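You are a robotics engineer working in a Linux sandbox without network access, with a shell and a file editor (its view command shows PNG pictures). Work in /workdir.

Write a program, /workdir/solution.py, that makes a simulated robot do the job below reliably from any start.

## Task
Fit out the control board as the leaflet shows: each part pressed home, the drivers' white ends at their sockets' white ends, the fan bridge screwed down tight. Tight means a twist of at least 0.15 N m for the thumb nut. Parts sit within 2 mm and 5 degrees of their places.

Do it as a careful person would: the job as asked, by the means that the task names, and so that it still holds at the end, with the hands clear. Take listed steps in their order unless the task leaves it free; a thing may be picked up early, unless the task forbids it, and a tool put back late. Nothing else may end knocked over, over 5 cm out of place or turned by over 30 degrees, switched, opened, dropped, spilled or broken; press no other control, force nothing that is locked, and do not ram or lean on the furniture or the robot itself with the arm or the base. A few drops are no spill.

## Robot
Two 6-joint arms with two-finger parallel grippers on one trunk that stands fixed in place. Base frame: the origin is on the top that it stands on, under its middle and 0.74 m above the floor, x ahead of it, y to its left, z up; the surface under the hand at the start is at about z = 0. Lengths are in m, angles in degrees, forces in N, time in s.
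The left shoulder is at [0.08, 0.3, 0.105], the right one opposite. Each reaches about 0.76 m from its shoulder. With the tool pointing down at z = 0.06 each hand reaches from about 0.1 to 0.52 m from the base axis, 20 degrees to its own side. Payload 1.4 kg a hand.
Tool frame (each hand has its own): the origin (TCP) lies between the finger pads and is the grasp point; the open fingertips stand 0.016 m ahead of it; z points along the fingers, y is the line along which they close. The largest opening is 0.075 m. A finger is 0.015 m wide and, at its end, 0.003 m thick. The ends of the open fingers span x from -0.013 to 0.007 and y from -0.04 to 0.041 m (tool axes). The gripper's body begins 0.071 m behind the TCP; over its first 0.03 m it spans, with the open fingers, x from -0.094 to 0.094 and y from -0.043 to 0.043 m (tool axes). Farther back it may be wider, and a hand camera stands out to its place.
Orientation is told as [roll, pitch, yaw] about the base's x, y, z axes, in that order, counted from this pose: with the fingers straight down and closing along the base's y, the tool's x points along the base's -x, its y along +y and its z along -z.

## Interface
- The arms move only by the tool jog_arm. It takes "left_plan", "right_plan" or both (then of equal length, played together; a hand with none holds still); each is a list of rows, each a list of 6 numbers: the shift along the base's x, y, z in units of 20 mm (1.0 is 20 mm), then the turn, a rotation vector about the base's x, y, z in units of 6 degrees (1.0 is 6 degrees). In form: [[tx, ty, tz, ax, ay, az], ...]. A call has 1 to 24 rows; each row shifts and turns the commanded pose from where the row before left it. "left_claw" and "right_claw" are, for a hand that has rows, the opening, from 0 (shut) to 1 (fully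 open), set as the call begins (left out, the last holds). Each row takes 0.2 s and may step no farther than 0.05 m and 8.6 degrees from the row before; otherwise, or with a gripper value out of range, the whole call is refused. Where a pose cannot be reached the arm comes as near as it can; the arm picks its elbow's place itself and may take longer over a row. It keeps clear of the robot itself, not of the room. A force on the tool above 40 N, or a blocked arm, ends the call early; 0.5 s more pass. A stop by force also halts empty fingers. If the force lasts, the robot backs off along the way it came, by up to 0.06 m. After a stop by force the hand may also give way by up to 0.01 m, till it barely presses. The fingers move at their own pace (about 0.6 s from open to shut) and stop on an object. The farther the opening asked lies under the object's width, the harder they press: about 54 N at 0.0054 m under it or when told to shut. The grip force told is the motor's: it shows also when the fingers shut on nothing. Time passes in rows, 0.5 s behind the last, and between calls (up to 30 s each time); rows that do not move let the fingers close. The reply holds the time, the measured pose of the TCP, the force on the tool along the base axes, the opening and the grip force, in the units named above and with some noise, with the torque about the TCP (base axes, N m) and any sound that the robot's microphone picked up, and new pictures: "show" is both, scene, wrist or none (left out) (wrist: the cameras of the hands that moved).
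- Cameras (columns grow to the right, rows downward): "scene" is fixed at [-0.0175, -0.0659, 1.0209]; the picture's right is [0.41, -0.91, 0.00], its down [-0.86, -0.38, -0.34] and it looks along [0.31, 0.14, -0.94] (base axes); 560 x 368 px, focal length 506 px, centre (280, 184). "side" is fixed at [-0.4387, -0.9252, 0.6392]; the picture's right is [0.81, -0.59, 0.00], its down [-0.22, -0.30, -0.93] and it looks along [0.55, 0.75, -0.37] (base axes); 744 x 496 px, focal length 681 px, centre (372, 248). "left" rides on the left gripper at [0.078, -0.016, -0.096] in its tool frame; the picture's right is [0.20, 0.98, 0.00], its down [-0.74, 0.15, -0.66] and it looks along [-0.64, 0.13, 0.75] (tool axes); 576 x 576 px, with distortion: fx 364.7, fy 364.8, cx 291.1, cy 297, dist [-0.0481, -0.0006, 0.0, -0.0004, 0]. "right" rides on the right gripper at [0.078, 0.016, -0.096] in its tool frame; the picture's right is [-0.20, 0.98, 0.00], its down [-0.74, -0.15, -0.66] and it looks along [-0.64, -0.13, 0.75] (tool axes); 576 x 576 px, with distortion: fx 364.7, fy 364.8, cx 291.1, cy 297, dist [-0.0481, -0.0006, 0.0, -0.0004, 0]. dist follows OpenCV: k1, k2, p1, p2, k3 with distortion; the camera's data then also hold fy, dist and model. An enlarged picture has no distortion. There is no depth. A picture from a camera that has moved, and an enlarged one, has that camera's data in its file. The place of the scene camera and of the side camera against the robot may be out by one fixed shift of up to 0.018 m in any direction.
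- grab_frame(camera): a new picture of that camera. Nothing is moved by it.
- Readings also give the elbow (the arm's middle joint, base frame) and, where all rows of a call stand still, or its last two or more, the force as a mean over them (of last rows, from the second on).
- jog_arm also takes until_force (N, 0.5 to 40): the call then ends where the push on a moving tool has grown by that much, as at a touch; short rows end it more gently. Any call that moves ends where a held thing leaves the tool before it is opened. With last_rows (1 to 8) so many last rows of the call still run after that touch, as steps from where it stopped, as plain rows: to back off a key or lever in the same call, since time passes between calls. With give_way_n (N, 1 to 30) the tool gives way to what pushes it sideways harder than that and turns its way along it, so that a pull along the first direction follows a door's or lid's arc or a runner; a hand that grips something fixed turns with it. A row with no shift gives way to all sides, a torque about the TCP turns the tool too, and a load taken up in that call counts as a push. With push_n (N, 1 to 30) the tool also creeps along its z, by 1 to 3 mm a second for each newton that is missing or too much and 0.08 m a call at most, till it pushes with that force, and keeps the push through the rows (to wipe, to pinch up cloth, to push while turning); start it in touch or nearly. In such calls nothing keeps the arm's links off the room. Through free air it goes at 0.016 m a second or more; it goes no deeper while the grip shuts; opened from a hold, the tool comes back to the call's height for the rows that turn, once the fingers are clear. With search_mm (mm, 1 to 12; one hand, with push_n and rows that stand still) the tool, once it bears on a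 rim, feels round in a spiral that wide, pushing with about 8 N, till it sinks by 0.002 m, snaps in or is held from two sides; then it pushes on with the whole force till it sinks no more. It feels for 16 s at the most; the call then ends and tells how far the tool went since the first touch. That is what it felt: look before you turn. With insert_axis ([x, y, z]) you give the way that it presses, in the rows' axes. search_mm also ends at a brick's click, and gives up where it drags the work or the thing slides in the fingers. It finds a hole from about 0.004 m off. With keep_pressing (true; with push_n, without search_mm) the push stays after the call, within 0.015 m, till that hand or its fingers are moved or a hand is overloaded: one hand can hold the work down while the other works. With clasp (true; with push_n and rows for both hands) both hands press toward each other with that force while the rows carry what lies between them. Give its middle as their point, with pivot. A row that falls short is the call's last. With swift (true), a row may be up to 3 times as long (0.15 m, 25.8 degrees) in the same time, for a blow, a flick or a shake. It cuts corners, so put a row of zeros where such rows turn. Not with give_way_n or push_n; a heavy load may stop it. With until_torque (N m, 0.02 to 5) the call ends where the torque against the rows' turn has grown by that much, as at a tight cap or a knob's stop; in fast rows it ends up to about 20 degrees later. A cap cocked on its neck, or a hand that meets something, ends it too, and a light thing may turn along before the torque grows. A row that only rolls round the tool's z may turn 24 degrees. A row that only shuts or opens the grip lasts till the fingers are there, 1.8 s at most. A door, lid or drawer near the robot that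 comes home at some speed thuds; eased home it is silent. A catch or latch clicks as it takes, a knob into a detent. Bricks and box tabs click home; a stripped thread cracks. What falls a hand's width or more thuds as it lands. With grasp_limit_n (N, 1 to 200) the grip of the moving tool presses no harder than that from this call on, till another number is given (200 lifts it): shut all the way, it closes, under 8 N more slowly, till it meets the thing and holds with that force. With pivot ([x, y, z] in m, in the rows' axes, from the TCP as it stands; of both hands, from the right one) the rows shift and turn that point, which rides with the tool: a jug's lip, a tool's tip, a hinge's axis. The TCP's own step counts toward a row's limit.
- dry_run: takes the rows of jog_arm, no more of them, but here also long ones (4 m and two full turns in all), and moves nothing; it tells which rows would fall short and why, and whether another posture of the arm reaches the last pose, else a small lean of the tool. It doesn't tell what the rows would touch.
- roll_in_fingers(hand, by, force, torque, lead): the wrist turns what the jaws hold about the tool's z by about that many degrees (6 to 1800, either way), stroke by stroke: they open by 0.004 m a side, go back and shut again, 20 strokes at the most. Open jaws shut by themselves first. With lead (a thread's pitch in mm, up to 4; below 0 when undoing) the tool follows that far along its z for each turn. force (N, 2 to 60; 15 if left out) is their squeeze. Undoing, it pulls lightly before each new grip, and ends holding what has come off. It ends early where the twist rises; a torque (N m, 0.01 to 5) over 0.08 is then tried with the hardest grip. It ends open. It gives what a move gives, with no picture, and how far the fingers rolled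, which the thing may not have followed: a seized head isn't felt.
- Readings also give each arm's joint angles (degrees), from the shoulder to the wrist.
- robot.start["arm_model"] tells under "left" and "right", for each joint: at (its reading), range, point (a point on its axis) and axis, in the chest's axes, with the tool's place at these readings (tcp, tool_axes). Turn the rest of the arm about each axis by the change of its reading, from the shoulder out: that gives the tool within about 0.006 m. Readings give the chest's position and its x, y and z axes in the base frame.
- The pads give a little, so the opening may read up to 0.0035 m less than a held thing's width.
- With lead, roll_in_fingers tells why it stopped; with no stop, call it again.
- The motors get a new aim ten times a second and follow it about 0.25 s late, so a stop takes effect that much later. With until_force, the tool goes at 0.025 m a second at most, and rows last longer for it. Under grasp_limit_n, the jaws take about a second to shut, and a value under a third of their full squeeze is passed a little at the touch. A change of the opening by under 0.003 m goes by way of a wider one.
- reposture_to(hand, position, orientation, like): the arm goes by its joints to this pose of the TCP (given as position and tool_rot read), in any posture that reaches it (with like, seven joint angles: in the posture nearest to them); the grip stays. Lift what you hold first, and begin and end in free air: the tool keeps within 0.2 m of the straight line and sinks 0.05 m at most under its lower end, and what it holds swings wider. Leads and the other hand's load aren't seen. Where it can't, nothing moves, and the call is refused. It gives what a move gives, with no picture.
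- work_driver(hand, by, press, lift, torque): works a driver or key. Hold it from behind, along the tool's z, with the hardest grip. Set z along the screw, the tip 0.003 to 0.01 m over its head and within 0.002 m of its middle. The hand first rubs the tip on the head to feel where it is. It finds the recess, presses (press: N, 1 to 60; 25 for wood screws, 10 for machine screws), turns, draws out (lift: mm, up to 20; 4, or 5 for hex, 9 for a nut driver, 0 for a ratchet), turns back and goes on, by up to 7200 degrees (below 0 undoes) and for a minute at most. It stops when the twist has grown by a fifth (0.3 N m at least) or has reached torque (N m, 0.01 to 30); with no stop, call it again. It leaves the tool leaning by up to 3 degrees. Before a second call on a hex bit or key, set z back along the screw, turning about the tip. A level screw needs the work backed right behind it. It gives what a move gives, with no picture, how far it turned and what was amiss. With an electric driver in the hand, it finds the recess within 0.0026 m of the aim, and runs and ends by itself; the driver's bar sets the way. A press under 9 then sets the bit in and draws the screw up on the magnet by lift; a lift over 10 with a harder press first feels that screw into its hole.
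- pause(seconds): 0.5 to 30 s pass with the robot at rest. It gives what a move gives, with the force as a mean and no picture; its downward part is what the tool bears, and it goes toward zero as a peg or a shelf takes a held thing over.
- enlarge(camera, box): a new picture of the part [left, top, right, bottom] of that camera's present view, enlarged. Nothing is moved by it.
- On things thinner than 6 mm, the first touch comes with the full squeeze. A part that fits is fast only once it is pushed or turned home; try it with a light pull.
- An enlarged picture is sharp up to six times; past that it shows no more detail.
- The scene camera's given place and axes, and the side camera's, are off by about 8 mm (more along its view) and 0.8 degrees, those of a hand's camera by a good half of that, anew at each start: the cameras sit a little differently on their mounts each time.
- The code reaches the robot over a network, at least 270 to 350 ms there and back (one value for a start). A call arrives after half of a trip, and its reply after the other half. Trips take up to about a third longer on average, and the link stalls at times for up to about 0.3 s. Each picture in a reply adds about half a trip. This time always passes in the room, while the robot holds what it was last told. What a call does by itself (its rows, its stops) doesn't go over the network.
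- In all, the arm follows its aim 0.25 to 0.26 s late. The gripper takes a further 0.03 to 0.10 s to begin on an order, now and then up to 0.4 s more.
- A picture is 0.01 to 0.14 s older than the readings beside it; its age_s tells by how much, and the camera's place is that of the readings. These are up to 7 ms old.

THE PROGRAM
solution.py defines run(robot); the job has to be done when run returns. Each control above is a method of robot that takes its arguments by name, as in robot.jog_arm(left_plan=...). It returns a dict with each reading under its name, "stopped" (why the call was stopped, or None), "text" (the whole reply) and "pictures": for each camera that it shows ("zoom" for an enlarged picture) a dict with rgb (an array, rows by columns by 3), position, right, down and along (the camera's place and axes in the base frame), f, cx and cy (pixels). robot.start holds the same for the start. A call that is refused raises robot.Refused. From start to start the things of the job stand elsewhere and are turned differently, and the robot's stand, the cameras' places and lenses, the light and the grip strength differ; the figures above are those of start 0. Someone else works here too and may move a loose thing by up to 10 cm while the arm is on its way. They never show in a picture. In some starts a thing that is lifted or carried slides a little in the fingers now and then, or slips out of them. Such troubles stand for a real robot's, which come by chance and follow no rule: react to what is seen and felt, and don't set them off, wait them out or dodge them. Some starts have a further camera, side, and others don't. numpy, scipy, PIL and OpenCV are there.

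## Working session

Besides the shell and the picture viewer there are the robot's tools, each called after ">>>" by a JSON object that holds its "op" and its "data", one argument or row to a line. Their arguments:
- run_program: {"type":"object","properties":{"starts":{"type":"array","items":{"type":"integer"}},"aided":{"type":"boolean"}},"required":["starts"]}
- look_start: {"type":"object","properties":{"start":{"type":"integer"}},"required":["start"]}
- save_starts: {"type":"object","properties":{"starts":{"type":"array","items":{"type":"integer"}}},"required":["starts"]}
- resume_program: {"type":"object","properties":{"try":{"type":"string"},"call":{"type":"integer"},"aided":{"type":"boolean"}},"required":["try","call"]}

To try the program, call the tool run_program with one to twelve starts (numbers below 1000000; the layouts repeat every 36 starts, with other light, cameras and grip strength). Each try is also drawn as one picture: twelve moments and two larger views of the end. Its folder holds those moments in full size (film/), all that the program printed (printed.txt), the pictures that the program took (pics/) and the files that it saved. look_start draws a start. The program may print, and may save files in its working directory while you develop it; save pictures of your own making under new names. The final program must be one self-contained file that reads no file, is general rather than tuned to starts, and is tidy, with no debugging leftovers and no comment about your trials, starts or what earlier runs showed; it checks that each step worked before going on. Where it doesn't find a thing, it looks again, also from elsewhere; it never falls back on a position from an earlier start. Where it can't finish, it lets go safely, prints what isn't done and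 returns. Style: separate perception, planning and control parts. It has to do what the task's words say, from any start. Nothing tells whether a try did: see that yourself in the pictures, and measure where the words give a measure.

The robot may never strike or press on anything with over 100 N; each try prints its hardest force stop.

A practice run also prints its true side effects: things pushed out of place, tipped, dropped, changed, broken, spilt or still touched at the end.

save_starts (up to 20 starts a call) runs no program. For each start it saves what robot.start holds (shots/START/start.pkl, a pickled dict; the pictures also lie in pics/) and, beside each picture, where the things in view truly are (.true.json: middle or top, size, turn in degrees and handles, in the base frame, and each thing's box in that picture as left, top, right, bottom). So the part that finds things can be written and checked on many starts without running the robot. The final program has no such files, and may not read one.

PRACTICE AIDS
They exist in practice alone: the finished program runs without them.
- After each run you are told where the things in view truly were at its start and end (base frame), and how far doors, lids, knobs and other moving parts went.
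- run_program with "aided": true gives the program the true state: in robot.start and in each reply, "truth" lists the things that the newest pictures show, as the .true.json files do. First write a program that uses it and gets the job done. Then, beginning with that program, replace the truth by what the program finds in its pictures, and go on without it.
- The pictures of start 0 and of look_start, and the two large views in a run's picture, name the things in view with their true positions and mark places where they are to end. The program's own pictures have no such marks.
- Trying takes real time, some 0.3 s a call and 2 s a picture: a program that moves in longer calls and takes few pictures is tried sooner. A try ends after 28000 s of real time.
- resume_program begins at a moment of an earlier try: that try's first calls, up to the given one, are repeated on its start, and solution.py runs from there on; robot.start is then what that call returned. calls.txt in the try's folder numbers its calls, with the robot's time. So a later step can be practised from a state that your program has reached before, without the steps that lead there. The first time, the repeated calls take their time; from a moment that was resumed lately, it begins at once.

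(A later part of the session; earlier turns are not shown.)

```bash
cd /workdir && cat src/80_job.py
```

```text
# ======================================================================================
# The job
# ======================================================================================

def stands_in(part, seat):
    """Whether a part has entered its place."""
    offset = offset_from(part.kind, part.pose, seat)
    return np.hypot(*offset[:2]) < 3.5 and offset[2] < part.kind.pins + 0.5 and np.linalg.norm(offset[3:]) < 27


def is_seated(offset):
    return offset is not None and np.hypot(*offset[:2]) < 1.9 and abs(offset[2]) < 1.4 and np.linalg.norm(offset[3:5]) < 4


class Job:
    def __init__(self, robot):
        self.bench = Bench()
        self.trunk = Trunk(robot, self.bench)
        self.eyes = Eyes(self.trunk)
        self.hands = Hands(self.eyes)
        self.undone = [name for step in STEPS for name, _, _ in step]

    def carry_out(self):
        """Does the leaflet's steps in their order, up to one that can't be done."""
        self.eyes.calibrate()
        self.eyes.survey()
        for step in STEPS:
            for name, kind, place in 2 * step:
                if name in self.undone and self.fit(name, kind, self.bench.board @ pose(place)):
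                    self.undone.remove(name)
            if any(name in self.undone for name, _, _ in step):
                return

    def fit(self, name, kind, seat):
        """Brings a part of this kind home, move by move; tells whether that worked."""
        part = None
        for arm in self.trunk.arms:
            arm.reach.shunned.clear()
        for _ in range(12):
            try:
                while self.bench.last_seen:
                    lost, near = self.bench.last_seen.popitem()
                    self.eyes.survey(near, [lost])
                if not self.bench.loose(kind):
                    self.eyes.survey(seat[:3, 3], [kind])
                if not self.bench.loose(kind):
                    print(f"{name}: no {kind.name} was found")
                    return False
                if part not in self.bench.loose(kind):
                    part = min(self.bench.loose(kind), key=lambda each: not stands_in(each, seat) and (
                        300 * each.setbacks + np.linalg.norm(each.middle - seat[:3, 3])))
                if self.advance(part, seat):
                    part.home = True
                    return True
            except Setback as setback:
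                print(f"{name}: {setback}; trying again")
                self.hands.recover()
                if part is not None:
                    part.setbacks, part = part.setbacks + 1, None
        return False

    def advance(self, part, seat):
        """Makes the next move of a part; tells whether it is home now."""
        self.eyes.inspect(part)
        if stands_in(part, seat) and part.kind is not BRIDGE and (part.kind is NUT or part.setbacks % 3 < 2):
            return self.finish(part, seat)
        others = [other for other in self.bench.loose() if other is not part]
        target = bounding_boxes(part.kind.shape, seat)
        hindering = [other for other in others if box_gaps(other.corners[None], np.zeros(len(other.corners)), target, 9).min() < 4]
        move = None if hindering else self.next_move(part, seat)
        if move is None:
            if self.eyes.look_round(part.middle):
                return False
            part, move = self.room_for(part, seat, hindering or others)
        arm = self.hands.pick(part, move)
        if not move.final:
            part.rests += (move.target[2, :3],)
            self.hands.set_down(arm, move.target)
            return False
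        snapped = self.hands.insert(arm, seat)
        self.hands.let_go(arm, RELEASE_OPENING)
        offset = self.eyes.check_seat(arm, part, seat)
        if is_seated(offset) and (snapped or part.kind is BRIDGE):
            return True
        if offset is None or part.kind is BRIDGE or not stands_in(part, seat):
            raise Setback(f"the {part.kind.name} does not sit in its place")
        return self.finish(part, seat)

    def planners(self, part, rough):
        """Planners for a part: with the fingers opened wide, then less."""
        boxes = [self.trunk.boxes(arm, [part], snug=rough) for arm in self.trunk.arms]
        spots = free_spots(boxes[0], self.bench.terrain, part.middle, part.kind.shape.reach)
        grasps = pinches_of(part.kind, part.pose) if rough else grasps_of(part.kind)
        return [MovePlanner([arm.reach for arm in self.trunk.arms], part.kind, grasps, boxes, self.bench.board, spots, spare)
                for spare in (SPARE_OPENING, RELEASE_OPENING)]

    def plan(self, part, wanted, rough=False):
        """The first move that one of a part's planners gives and for which the arm has room, or None."""
        moves = (wanted(planner) for planner in self.planners(part, rough))
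        return next((move for move in moves if move and self.trunk.has_room(move.arm, move.source @ move.grasp)), None)

    def plan_clearing(self, part):
        return self.plan(part, lambda planner: planner.clear_away(part.pose, self.trunk.has_room), rough=True)

    def next_move(self, part, seat):
        """A move that gets a part on toward its place, or None."""
        move = self.plan_clearing(part) if part.misses % 3 == 2 else None
        move = move or self.plan(part, lambda planner: planner.toward(part.pose, seat, part.rests))
        if move is None and part.pose[2, 2] < 0.9:
            move = self.plan(part, lambda planner: planner.aside(part.pose, 0.45))
        return move

    def room_for(self, part, seat, others):
        """Which part to set aside, and how: the nearest to this part or to its place, or else the part itself."""
        def distance(other):
            return min(np.linalg.norm(other.middle - point) for point in (part.middle, seat[:3, 3])) - other.kind.shape.reach

        for other in sorted(others, key=distance):
            if distance(other) < 45 + part.kind.shape.reach:
                self.eyes.inspect(other)
                if move := self.plan(other, lambda planner: planner.aside(other.pose)) or self.plan_clearing(other):
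                    return other, move
        if move := self.plan_clearing(part):
            return part, move
        raise Setback(f"there is no way to take the {part.kind.name}")

    def finish(self, part, seat):
        """Gets a part home that already stands in its place."""
        if part.kind is NUT:
            self.hands.screw_down(part, seat)
            return True
        arm, tool = self.hands.hover(part, seat)
        offset = self.eyes.check_seat(arm, part, seat)
        for _ in range(2):
            if offset is None or not stands_in(part, seat):
                break
            self.hands.press(arm, part, tool)
            offset = self.eyes.check_seat(arm, part, seat)
            if is_seated(offset):
                return True
        raise Setback(f"the {part.kind.name} did not go home")


def run(robot):
    job = Job(robot)
    try:
        job.carry_out()
    except Setback as setback:
        print(f"Stopped: {setback}")
    finally:
        job.hands.recover()
        for arm in job.trunk.arms:
            with suppress(Setback):
                job.trunk.park(arm)
        print("Not done: " + ", ".join(job.undone) if job.undone else "The board is fitted out.")
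```

```bash
cd /workdir && cat src/55_grasps.py src/50_space.py
```

```text
# ======================================================================================
# Planning: grasps, and setting a part down to grasp it anew
# ======================================================================================

SPARE_OPENING, RELEASE_OPENING = 11.0, 5.0
SET_DOWN_COST = 8.0
STROKE_STEP = 6


@dataclass
class Grasps:
    """Tool poses in a part's frame; those of one `family` differ by a shift only."""
    poses: np.ndarray
    widths: np.ndarray
    costs: np.ndarray
    family: np.ndarray


def beside_finger(points, places, margin):
    """Which points, shifted to each place (x, z) in the tool's frame, lie within a finger's outline."""
    x, z = points[:, 0] + places[:, :1], points[:, 2] + places[:, 1:]
    back, front = (np.interp(-z, -FINGER[:, 0], FINGER[:, k]) for k in (1, 2))
    return (z < 16 + margin) & (z > -6) & (x > back - margin) & (x < front + margin)


def lowest_places(kind, R, face_middle):
    """For a part that rests flat, the places of a face's middle in the tool's frame at which the fingertips just clear the table."""
    places = []
    for up in kind.rests:
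        slope, height = up @ R, up @ face_middle - (kind.shape.corners @ up).min()
        if height < 4 and abs(slope[1]) < 0.1 and slope[2] < -0.4:
            places += [(x, np.max((height - 0.9 + (FINGER_CORNERS - EX * x) @ slope) / slope[2])) for x in np.arange(-12, 8, 1.0)]
    return places


@lru_cache(maxsize=None)
def grasps_of(kind):
    rows, flips = [], (0,) if 180 in kind.turns else (0, 180)
    for family, ((heading, width, length, bottom, top), flip, lean) in enumerate(itertools.product(kind.holds, flips, kind.leans)):
        closing, middle = rot(EZ * (heading + flip)) @ EX, EZ * (top + bottom) / 2
        approach = rot(closing * lean) @ -EZ
        R = np.column_stack([np.cross(closing, approach), closing, approach])
        usual = list(itertools.product(np.arange(-12, 7, 2.0), np.arange(0, 19, 1.5)))
        places = np.array(usual + lowest_places(kind, R, middle))
        grid = np.array(list(itertools.product(np.linspace(-0.47, 0.47, 15) * length, np.linspace(-0.47, 0.47, 15) * (top - bottom))))
        face = np.outer(grid[:, 0], np.cross(EZ, closing)) + np.outer(grid[:, 1], EZ)
        wider = kind.shape.corners[np.abs(kind.shape.corners @ closing) > width / 2 + 1] - middle
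        on_pad, in_the_way = beside_finger(face @ R, places, -0.5), beside_finger(wider @ R, places, 1.5).any(1)
        share = on_pad.mean(1) + 1e-6
        askew = np.abs(on_pad @ grid[:, 0]) / (share * len(grid))
        costs = (45 / (share * length * (top - bottom))) ** 2 + (askew / 4) ** 2 + 2.0 * (1 - share) ** 2
        costs += (min(abs(lean), 60) / 60) ** 2 + ((places[:, 1] - 9) / 14) ** 2 + 99 * in_the_way
        limits = np.where(np.arange(len(places)) < len(usual), min(costs.min() + 2.8, 30), 12)
        for k in np.flatnonzero(costs < limits):
            rows.append((pose(middle - R @ (places[k, 0], 0, places[k, 1]), R), width, costs[k], family))
    return Grasps(*(np.array(column) for column in zip(*rows)))


def pinches_of(kind, where):
    """Rough grasps from above, across a part in any direction, for when its faces can't be had."""
    corners, body = apply(where, kind.shape.corners), apply(where, EZ * np.mean(kind.holds[0][3:]))
    bottom, top = corners[:, 2].min(), corners[:, 2].max()
    pad = np.array([(x, 0, z) for z in range(4, 17) for x in np.linspace(-6, 5, 12)])
    rows, along = [], where[:3, np.abs(where[2, :3]).argmin()]
    for heading, lean, depth in itertools.product(range(0, 360, 10), range(-50, 51, 5), {min(top - bottom - 0.8, d) for d in (7, 13)}):
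        R = rot(EZ * (heading + np.degrees(np.arctan2(along[1], along[0])))) @ rot(EY * lean) @ DOWN
        across, points = corners @ R[:, 1], pad @ R.T
        lowest = points[:, 2].min()
        origin = (body - points[points[:, 2] < lowest + depth].mean(0)) * (1, 1, 0) + EZ * (top - depth - lowest)
        origin += R[:, 1] * ((across.max() + across.min()) / 2 - origin @ R[:, 1])
        skew = np.degrees(np.arccos(min(np.abs(R[:, 1] @ where[:3, :3]).max(), 1)))
        if np.ptp(across) < 60:
            rows.append((inv(where) @ pose(origin, R), np.ceil(np.ptp(across)), (skew / 20) ** 2 + (lean / 40) ** 2 + 10 / depth, len(rows)))
    return Grasps(*(np.array(column) for column in zip(*rows)))


def grasp_costs(reach, grasps, where, boxes, spare, lift, among=True, comfort=6.0):
    """The cost of each grasp (or of those among them) on a part that has this pose and is to be lifted so high."""
    costs = np.full(len(grasps.poses), np.inf)
    wanted = among & np.isfinite(floor_costs(grasps, where))
    for width in np.unique(grasps.widths[wanted]):
        rows = np.flatnonzero(wanted & (grasps.widths == width))
        costs[rows] = reach.costs(where @ grasps.poses[rows], reach.hand(width + spare, width), boxes, lift, comfort)
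    return costs


def floor_costs(grasps, where):
    """The part of each grasp's cost that comes from the table alone, roughly."""
    body = [(-94, 28, -52, 3), (-94, 45, -90, 4), (86, 27, -89, 3), (104, 27, -110, 4)]
    x, y, z, margin = np.array([(x, 5, z, 0) for x, _, z in FINGER_CORNERS] + body).T
    up = (where @ grasps.poses)[:, 2, :, None]
    gaps = (up[:, 0] * x - np.abs(up[:, 1]) * (y + grasps.widths[:, None] / 2) + up[:, 2] * z + up[:, 3] - margin).min(1)
    return np.where(gaps > 0.2, 2 * np.maximum(1 - gaps / 6, 0) ** 2, np.inf)


def way_out(kind, where, board):
    """The level shift that frees a part which is caught under the printed board; zero if it isn't caught."""
    corners, lo, hi = apply(inv(board) @ where, kind.shape.corners), BOARD.lo[0, :2], BOARD.hi[0, :2]
    if not np.any((corners[:, 2] < -3) & np.all((corners[:, :2] > lo - 1) & (corners[:, :2] < hi + 1), axis=1)):
        return np.zeros(3)
    lengths = np.r_[hi - corners[:, :2].min(0), corners[:, :2].max(0) - lo]
    return board[:3, :3] @ (EX, EY, -EX, -EY)[lengths.argmin()] * (lengths.min() + 6)


def resting_pose(kind, spot, up, heading):
    R = rot(EZ * heading) @ rot_between(up, EZ)
    middle = R @ kind.shape.centre
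    return pose((spot[0] - middle[0], spot[1] - middle[1], -(kind.shape.corners @ R[2]).min()), R)


def slanted(kind, up, where):
    """An axis of rest, leaned toward the one that is up now by no more than lets the part tip the rest of the way."""
    aside = where[2, :3] - up * (up @ where[2, :3])
    corners = kind.shape.corners - kind.shape.centre
    height = -(corners @ up).min()
    foot = -(corners[corners @ up < 0.7 - height] @ unit(aside)).min()
    return unit(up + aside * np.clip(0.5 * foot / height, 0, 0.18))


@dataclass
class Move:
    """One arm takes a part from the source and leaves it at the target; `cost` counts later moves too."""
    cost: float
    arm: int
    grasp: np.ndarray
    width: float
    spare: float
    source: np.ndarray
    target: np.ndarray
    final: bool
    rough: bool = False


class MovePlanner:
    """Finds the next move of a part toward its place; `boxes` holds the obstacles for each arm."""

    def __init__(self, reaches, kind, grasps, boxes, board, spots, spare):
        self.reaches, self.kind, self.grasps, self.boxes = reaches, kind, grasps, boxes
        self.board, self.spots, self.spare = board, spots, spare

    def best_turns(self, where, cost_of):
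        """For each arm and grasp, the least cost over the part's like poses, and the pose that has it."""
        poses = like_poses(self.kind, where)
        costs = np.array([[cost_of(reach, boxes, each) for reach, boxes in zip(self.reaches, self.boxes)] for each in poses])
        return costs.min(0), poses[costs.argmin(0)]

    def taking(self, where, comfort=6.0):
        slide = way_out(self.kind, where, self.board)

        def cost_of(reach, boxes, source):
            costs = grasp_costs(reach, self.grasps, source, boxes, self.spare, 12, comfort=comfort)
            for share in (0.33, 0.67, 1) if slide.any() else ():
                costs += np.minimum(grasp_costs(reach, self.grasps, shifted(source, share * slide), boxes, 0, 12, costs < np.inf), 30) / 3
            rows = np.flatnonzero(costs < np.inf)
            tools = source @ self.grasps.poses[rows]
            costs[rows] += 5 * reach.blind(pose(30 * EZ) @ tools, apply(source, self.kind.shape.centre), boxes)
            costs[rows] += np.minimum(reach.sway(tools), 12) * slide.any()
            return costs
        return self.best_turns(where, cost_of)

    def seating(self, seat):
        def cost_of(reach, boxes, goal):
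            home = grasp_costs(reach, self.grasps, goal, boxes, RELEASE_OPENING, self.kind.pins + 4)
            partly = grasp_costs(reach, self.grasps, shifted(goal, EZ * (self.kind.pins - 4)), boxes, RELEASE_OPENING, 8, np.isinf(home))
            return np.minimum(home, partly + 4) + np.minimum(reach.sway(goal @ self.grasps.poses), 5)
        return self.best_turns(seat, cost_of)

    def cheapest(self, table, sources, target, final):
        arm, grasp = np.unravel_index(table.argmin(), table.shape)
        return Move(float(table[arm, grasp]) + SET_DOWN_COST * (not final), arm, self.grasps.poses[grasp], self.grasps.widths[grasp],
                    self.spare, sources[arm, grasp], target[arm, grasp] if final else target, final)

    def through(self, values, sources, rests):
        """The cheapest way to each resting pose, given what each arm's grasps have cost so far."""
        moves = []
        for up in rests:
            poses = np.array([resting_pose(self.kind, spot, up, heading) for spot in self.spots for heading in range(0, 360, 20)])
            costs = np.full((len(poses),) + values.shape, np.inf, np.float32)
            for arm, (reach, boxes) in enumerate(zip(self.reaches, self.boxes)):
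                total = values[arm] + self.grasps.costs + floor_costs(self.grasps, poses[0])
                order = np.argsort(total)[:np.isfinite(total).sum()]
                chosen = order[np.unique(self.grasps.family[order], return_index=True)[1]]
                for width in np.unique(self.grasps.widths[chosen]):
                    rows = chosen[self.grasps.widths[chosen] == width]
                    tools = (poses[:, None] @ self.grasps.poses[rows]).reshape(-1, 4, 4)
                    found = reach.costs(tools, reach.hand(width + SPARE_OPENING)[::-3], boxes, 25, comfort=16, table=False)
                    costs[:, arm, rows] = found.reshape(len(poses), -1) + total[rows]
            moves += [self.cheapest(table, sources, where, False) for where, table in zip(poses, costs)]
        return moves

    def aside(self, where, slant=0.0):
        """The best move that sets the part down elsewhere, or None; set down on a slant, it tips the rest of the way."""
        rests = [unit(up + slant * where[2, :3]) for up in self.kind.rests] + [-EZ] * int(where[2, 2] < -0.9)
        moves = self.through(*self.taking(where), rests) if self.spots else []
        return min((move for move in moves if move.cost < np.inf), key=lambda move: move.cost - 12 * move.target[2, 2], default=None)

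    def clear_away(self, where, possible):
        """A rough move that takes the part, as it lies, to where there is more room; `possible` vets each arm's tool poses."""
        costs, sources = self.taking(where, 16)
        vetted, ranks = np.full(costs.shape, np.inf), (costs + self.grasps.costs).ravel()
        for arm, k in zip(*np.unravel_index(np.argsort(ranks)[:min(np.isfinite(ranks).sum(), 100)], costs.shape)):
            if np.isfinite(vetted).sum() < 4 and possible(arm, sources[arm, k] @ self.grasps.poses[k]):
                vetted[arm, k] = costs[arm, k]
        moves = [move for move in self.through(vetted, sources, [where[2, :3]]) if move.cost < np.inf] if self.spots else []
        regular = MovePlanner(self.reaches, self.kind, grasps_of(self.kind), self.boxes, self.board, [], SPARE_OPENING)

        def ease(move):
            return np.sum(np.exp(-(regular.taking(move.target)[0] + regular.grasps.costs) / 3))
        moves = sorted(moves, key=lambda move: move.cost)[:8]
        return replace(min(moves, key=lambda move: move.cost - np.log(ease(move) + 1e-9)), rough=True) if moves else None

    def toward(self, where, seat, tried):
        """The first move of the cheapest plan of up to three moves, or None; it shuns rests that were tried."""
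        kind, (taking, sources), (seating, goals) = self.kind, self.taking(where), self.seating(seat)
        best = self.cheapest(taking + self.grasps.costs + seating, sources, goals, True)
        if best.cost > 1.5 * SET_DOWN_COST and self.spots:
            firsts = [replace(first, cost=first.cost + 5 * sum(up @ first.target[2, :3] > 0.8 for up in tried))
                      for first in self.through(taking, sources, [slanted(kind, up, where) for up in kind.rests])]
            lasts = self.through(seating, goals, kind.rests)
            onward = [last.cost - SET_DOWN_COST for last in lasts]
            best = min([best] + [replace(first, cost=first.cost + rest) for first, rest in zip(firsts, onward)], key=lambda move: move.cost)
            for first, last in sorted(zip(firsts, lasts), key=lambda pair: pair[0].cost)[:30:3]:
                if best.cost > max(first.cost + 1.5 * SET_DOWN_COST, 3.5 * SET_DOWN_COST):
                    seconds = self.through(*self.taking(last.target), [slanted(kind, kind.rests[0], last.target)])
                    rest = min(second.cost + rest for second, rest in zip(seconds, onward))
                    best = min(best, replace(first, cost=first.cost + rest), key=lambda move: move.cost)
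        return best if best.cost < np.inf else None


def plan_stroke(reach, seat, boxes):
    """The longest clockwise run of tool poses round a nut that stands on its stud, and its worth."""
    runs = []
    for lean in range(-18, 19, 6):
        grasp = pose(EZ * 16, rot(EY * lean) @ DOWN) @ pose(EZ * -7)
        ring = np.array([seat @ pose(rotation=rot(-EZ * turn)) @ grasp for turn in range(0, 720, STROKE_STEP)])
        blocked = reach.costs(ring, reach.hand(NUT.holds[0][1] + SPARE_OPENING), boxes, NUT.pins) > 1.2
        runs += [(len(run) * STROKE_STEP - 4 * abs(lean), run[1:]) for run in np.split(ring, np.flatnonzero(blocked))]
    return max(runs, key=lambda run: run[0])


def free_spots(boxes, terrain, near, radius, count=4):
    """Places on the table with most room round them, some way apart, where a part of this radius can lie."""
    grid = np.array(list(itertools.product(range(175, 460, 15), range(-330, 331, 15), [2.0])))
    room = np.minimum(box_gaps(grid[:, None], np.zeros(1), boxes, radius + 90).min(1), terrain.gaps(grid))
    worth = np.where(room > radius + 16, room - 0.1 * np.linalg.norm(grid - near, axis=1), -np.inf)
    spots = []
    while len(spots) < count and worth.max() > -np.inf:
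        spots.append(grid[worth.argmax()])
        worth[np.linalg.norm(grid - spots[-1], axis=1) < 85] = -np.inf
    return spots


# ======================================================================================
# Planning: free space, routes and viewpoints
# ======================================================================================

DOWN = np.diag([-1.0, 1.0, -1.0])


def box_between(where, lo, hi):
    """A box is the pose of its middle and its half sizes."""
    return where @ pose((np.asarray(lo) + hi) / 2), (np.asarray(hi, float) - lo) / 2


def bounding_boxes(shape, where):
    return [box_between(where, shape.lo.min(0), shape.hi.max(0))]


def solid_boxes(shape, where):
    return [box_between(where, lo, hi) for lo, hi in zip(shape.lo, shape.hi) if hi[2] - lo[2] > 1.5]


def box_blockers(boxes):
    return [(Shape([block(0, 0, 2 * half[0], 2 * half[1], -half[2], half[2], "black")]), where) for where, half in boxes]


def box_gaps(points, radii, boxes, within):
    """For each set of spheres, the least distance to each box (`within` at most)."""
    gaps = np.full((len(points), len(boxes)), float(within))
    flat = points.reshape(-1, 3)
    owner, radii = np.repeat(np.arange(len(points)), points.shape[1]), np.tile(radii, len(points))
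    low = np.flatnonzero(flat[:, 2] - radii < 50 + within)
    sets = [(flat[rows], owner[rows], radii[rows], flat[rows].T.copy()) for rows in (low, slice(None))]
    for k, (where, half) in enumerate(boxes):
        middle, extent = where[:3, 3], np.abs(where[:3, :3]) @ half + within
        spots, owners, sizes, axes = sets[int(middle[2] + extent[2] > 50 + within)]
        near = np.flatnonzero(np.abs(axes[0] - middle[0]) < extent[0] + sizes)
        near = near[(np.abs(spots[near, 1:] - middle[1:]) < extent[1:] + sizes[near, None]).all(1)]
        beyond = np.abs((spots[near] - middle) @ where[:3, :3]) - half
        distance = np.linalg.norm(np.maximum(beyond, 0), axis=1) + np.minimum(beyond.max(1), 0)
        np.minimum.at(gaps[:, k], owners[near], distance - sizes[near])
    return gaps


def finger_points(opening, shut_to):
    """Points on the outer faces of the open fingers and on the edges of their inner faces when shut."""
    points = []
    for z in (16, 14.5, 11, 7, 3, -2, -8, -15, -23, -32, -41, -52, -69):
        back, front, inner, outer = (np.interp(-z, -FINGER[:, 0], column) for column in FINGER.T[1:])
        across = np.linspace(back, front, int((front - back) / (3.5 + 0.14 * (16 - z))) + 2)
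        for side in (-1, 1):
            points += [(x, side * (opening / 2 + outer), z) for x in across]
            points += [(x, side * (shut_to / 2 + inner), z) for x in (back, front)]
    return points


class Reach:
    """Where one arm can go, and how close it then comes to the things around; it shuns joints that gave trouble."""

    def __init__(self, model, terrain):
        self.model, self.kinematics, self.terrain, self.shunned = model, model.kinematics, terrain, []
        self.side = np.sign(self.kinematics.base[1])

    def hand(self, opening, shut_to=None, load=None):
        """Spheres in the tool's frame that cover the hand, and a load (shape, pose) in it."""
        points = finger_points(opening, opening if shut_to is None else shut_to)
        points += [(x, y, z) for x in (-94, -69, -44, -19, 6) for y in (-45, -22, 0, 22, 45) for z in (-69, -90)]
        points += list(apply(self.model.told_mount, list(itertools.product((-11, 0, 11), (-11, 0, 11), (0, -14, -28)))))
        points = np.array(points)
        radii = 0.03 * np.maximum(np.linalg.norm(points - (0, 0, 10), axis=1) - 20, 0)
        extra = [(-44, 0, -115, 34), (-44, 0, -140, 34), (10, 0, -135, 10), (35, 0, -128, 10), (60, 0, -120, 10)]
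        if load is not None:
            shape, where = load
            lo, hi = shape.lo.min(0), shape.hi.max(0)
            grid = itertools.product(*(np.linspace(a, b, int((b - a) / 14) + 2) for a, b in zip(lo, hi)))
            extra += [(*point, 0.5) for point in apply(where, list(grid))]
        return np.r_[np.c_[points, radii], extra]

    def limbs(self, tools):
        return apply(self.model.foot, self.kinematics.limbs(inv(self.model.foot) @ tools))

    def gaps(self, tools, hand, boxes, within):
        """Distances of hand and arm to each box, the terrain, the arm itself and the table, for a stack of tool poses."""
        points = np.einsum("kij,nj->kni", tools[:, :3, :3], hand[:, :3]) + tools[:, None, :3, 3]
        limbs = self.limbs(tools)
        forearm = [limbs[:, 1] + share * (limbs[:, 2] - limbs[:, 1]) for share in (0.3, 0.55, 0.8)]
        arm = np.concatenate([limbs[:, 1:], np.stack(forearm, 1)], 1)
        spheres, radii = np.concatenate([points, arm], 1), np.r_[hand[:, 3], 50, 46, 40, 42, 36, 36, 36]
        table = (spheres[..., 2] - radii).min(1)
        upper = limbs[:, 1] - limbs[:, 0]
        from_shoulder = points[:, ::4] - limbs[:, :1]
        share = np.clip(np.einsum("kni,ki->kn", from_shoulder, upper) / self.kinematics.upper ** 2, 0, 1)
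        own = (np.linalg.norm(from_shoulder - share[..., None] * upper[:, None], axis=2) - hand[::4, 3] - np.interp(share, (0.15, 0.3), (38, 30))).min(1)
        terrain = (self.terrain.gaps(spheres) - radii).min(1)
        return np.minimum(np.c_[box_gaps(spheres, radii, boxes, within), terrain, own, table], within)

    def joint_costs(self, tools):
        joints = self.model.rough_joints(tools)
        margin = self.kinematics.margin(joints)
        shunned = sum(3.5 * (np.abs(joints - q).max(-1) < 12) for q in self.shunned)
        folded = np.maximum(joints[..., 2] - 140, 0) / 10
        return np.where((margin > 2.5) & (folded < 1.7), (np.maximum(9 - margin, 0) / 6) ** 2 + folded ** 2 + shunned, np.inf)

    def sway(self, tools):
        """A cost for fine work with the elbow so straight that the arm sways."""
        return np.nan_to_num(np.maximum(72 - self.model.rough_joints(tools)[:, 2], 0) / 12) ** 2

    def blind(self, tools, point, boxes):
        """For each tool pose, whether a box stands between the camera and a point."""
        sights = unit((tools @ self.model.mount)[:, :3, 3] - point)
        along = point + sights[:, None] * np.arange(20, 90, 6)[:, None]
        return box_gaps(along, np.full(along.shape[1], 3.0), boxes, 1.0).min(1, initial=1) < 0

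    def costs(self, tools, hand, boxes, lift=0.0, comfort=6.0, table=True, least=0.2):
        """How awkward each tool pose is, with a straight lift from it: 0 in open space, infinite where it can't be had."""
        costs = self.joint_costs(tools) + np.minimum(self.joint_costs(pose(EZ * lift) @ tools), 12)
        for rows in np.array_split(np.flatnonzero(np.isfinite(costs)), np.isfinite(costs).sum() // 400 + 1):
            if len(rows):
                gaps = self.gaps(tools[rows], hand, boxes, comfort)[:, :None if table else -1]
                costs[rows] += np.where(gaps.min(1) > least, 2 * np.sum((1 - gaps / comfort) ** 2, axis=1), np.inf)
        return costs

    def limb_boxes(self, q, girth):
        limbs = self.limbs(self.model.tool(q))
        return [box_between(pose(a, rot_between(EZ, b - a)), np.full(3, -girth), girth + EZ * np.linalg.norm(b - a))
                for a, b in zip(limbs[:-1], limbs[1:])]

    def bulk(self, q):
        """Boxes round the arm as it stands, for the other arm to keep clear of."""
        tool = self.model.tool(q)
        hand = [box_between(tool, (-100, -65, -150), (15, 65, 16)), box_between(tool, (0, -40, -140), (115, 40, -80))]
        return hand + self.limb_boxes(q, 45)

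    def lifted(self, q, shift):
        """Joints with the tool shifted, as nearly as the arm can."""
        moved = self.kinematics.joints(shifted(self.kinematics.forward(q), shift))
        return np.clip(q if np.isnan(moved).any() else moved, *(self.kinematics.range + (1.5, -1.5)).T)

    def ways(self, start, goal, hand):
        """Ways from joints to joints: straight, then raised and drawn in more and more, then by detours."""
        steps = int(max(np.abs(goal - start).max() / 6, 2)) + 1
        swell = np.sin(np.linspace(0, np.pi, steps))[:, None]
        chance = np.random.default_rng(0)
        plain = [(np.zeros(6), *option) for option in sorted(itertools.product((0, 50, 110), (0, 48, 66, 100, 160)), key=sum)]
        detours = [(chance.normal(0, 8 + k / 4, 6), 0, 66) for k in range(60)]
        for bulge, inward, level in plain + detours:
            way = [start]
            for q, share in zip(np.linspace(start, goal, steps) + swell * bulge, np.minimum(2 * swell, 1)):
                tool = self.model.tool(q)
                lowest = (apply(tool, hand[:, :3])[:, 2] - hand[:, 3]).min()
                outward = unit((tool[:3, 3] - self.kinematics.base) * (1, 1, 0))
                way.append(self.lifted(q, EZ * max(level - lowest, 0) - outward * inward * share))
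            yield np.array(way + [goal])

    def route(self, start, goal, hand, boxes, margin=14.0):
        """The first way that keeps the margin, or else the clearest that will do."""
        best = (4 - margin, None)
        for way in self.ways(start, goal, hand):
            tools = np.array([self.model.tool(q) for q in resample(way, self.kinematics, 0.35)])
            gaps = self.gaps(tools, hand, boxes, margin).min(1)
            run = np.r_[0, np.cumsum(np.linalg.norm(np.diff(tools[:, :3, 3], axis=0), axis=1))]
            wanted = np.minimum(margin, np.minimum(gaps[0] + 0.2 * run, gaps[-1] + 0.2 * (run[-1] - run)) - 1)
            slack = np.nan_to_num(gaps - wanted, nan=-99).min()
            if slack >= 0:
                return way
            best = max(best, (slack, way), key=lambda option: option[0])
        return best[1]

    def viewpoints(self, target, distances, boxes, margin=20.0, sight=(0.0, -0.33, 1.0)):
        """Tool poses from which the camera has a free sight of a point, and the directions of sight."""
        turns = itertools.product(range(-40, 50, 10), (-30, -15, 0, 15, 30), range(-180, 180, 20))
        rotations = Rotation.from_euler("yxz", list(turns), degrees=True).as_matrix() @ DOWN
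        ray = self.model.mount[:3, :3] @ unit(np.array(sight))
        rotations = rotations[(rotations @ ray)[:, 2] < -0.6]
        tools = np.tile(np.eye(4), (len(distances), len(rotations), 1, 1))
        tools[..., :3, :3] = rotations
        for row, distance in zip(tools, distances):
            row[:, :3, 3] = target - rotations @ (self.model.mount[:3, 3] + ray * distance)
        tools = tools.reshape(-1, 4, 4)
        tools = tools[self.joint_costs(tools) < 0.3]
        tools = tools[self.gaps(tools, self.hand(FULL_OPENING)[::2], boxes, margin).min(1) >= margin]
        sights = tools[:, :3, :3] @ ray
        along = target - sights[:, None] * np.arange(24, min(distances), 10)[:, None]
        apart = box_gaps(target[None, None], np.zeros(1), boxes, 9.0)[0] > 2
        free = (box_gaps(along, np.full(along.shape[1], 8.0), boxes, 1.0)[:, apart] > 0).all(1)
        return tools[free], sights[free]


def resample(way, kinematics, pace=1.0, ease=False):
    """Joint angles along a way, a row's step apart at most; with `ease`, gentler at both ends."""
    dense = np.concatenate([np.linspace(a, b, int(np.abs(b - a).max() / 2) + 1, endpoint=False)
                            for a, b in zip(way[:-1], way[1:])] + [way[-1:]])
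    tools = [kinematics.forward(q) for q in dense]
    sizes = [max(np.divide(pose_gap(a, b), (40, 7.5)).max(), 1e-6) for a, b in zip(tools[:-1], tools[1:])]
    run = np.r_[0, np.cumsum(np.maximum(sizes, np.abs(np.diff(dense, axis=0)).max(1) / 10))] / pace
    count = int(np.ceil(run[-1])) + 2 * ease
    speeds = np.minimum(1.0, 0.35 * np.minimum(np.arange(count), np.arange(count)[::-1]) + 0.3) if ease else np.ones(count)
    marks = np.r_[0, np.cumsum(speeds)] / speeds.sum() * run[-1]
    return np.column_stack([np.interp(marks, run, column) for column in dense.T])
```

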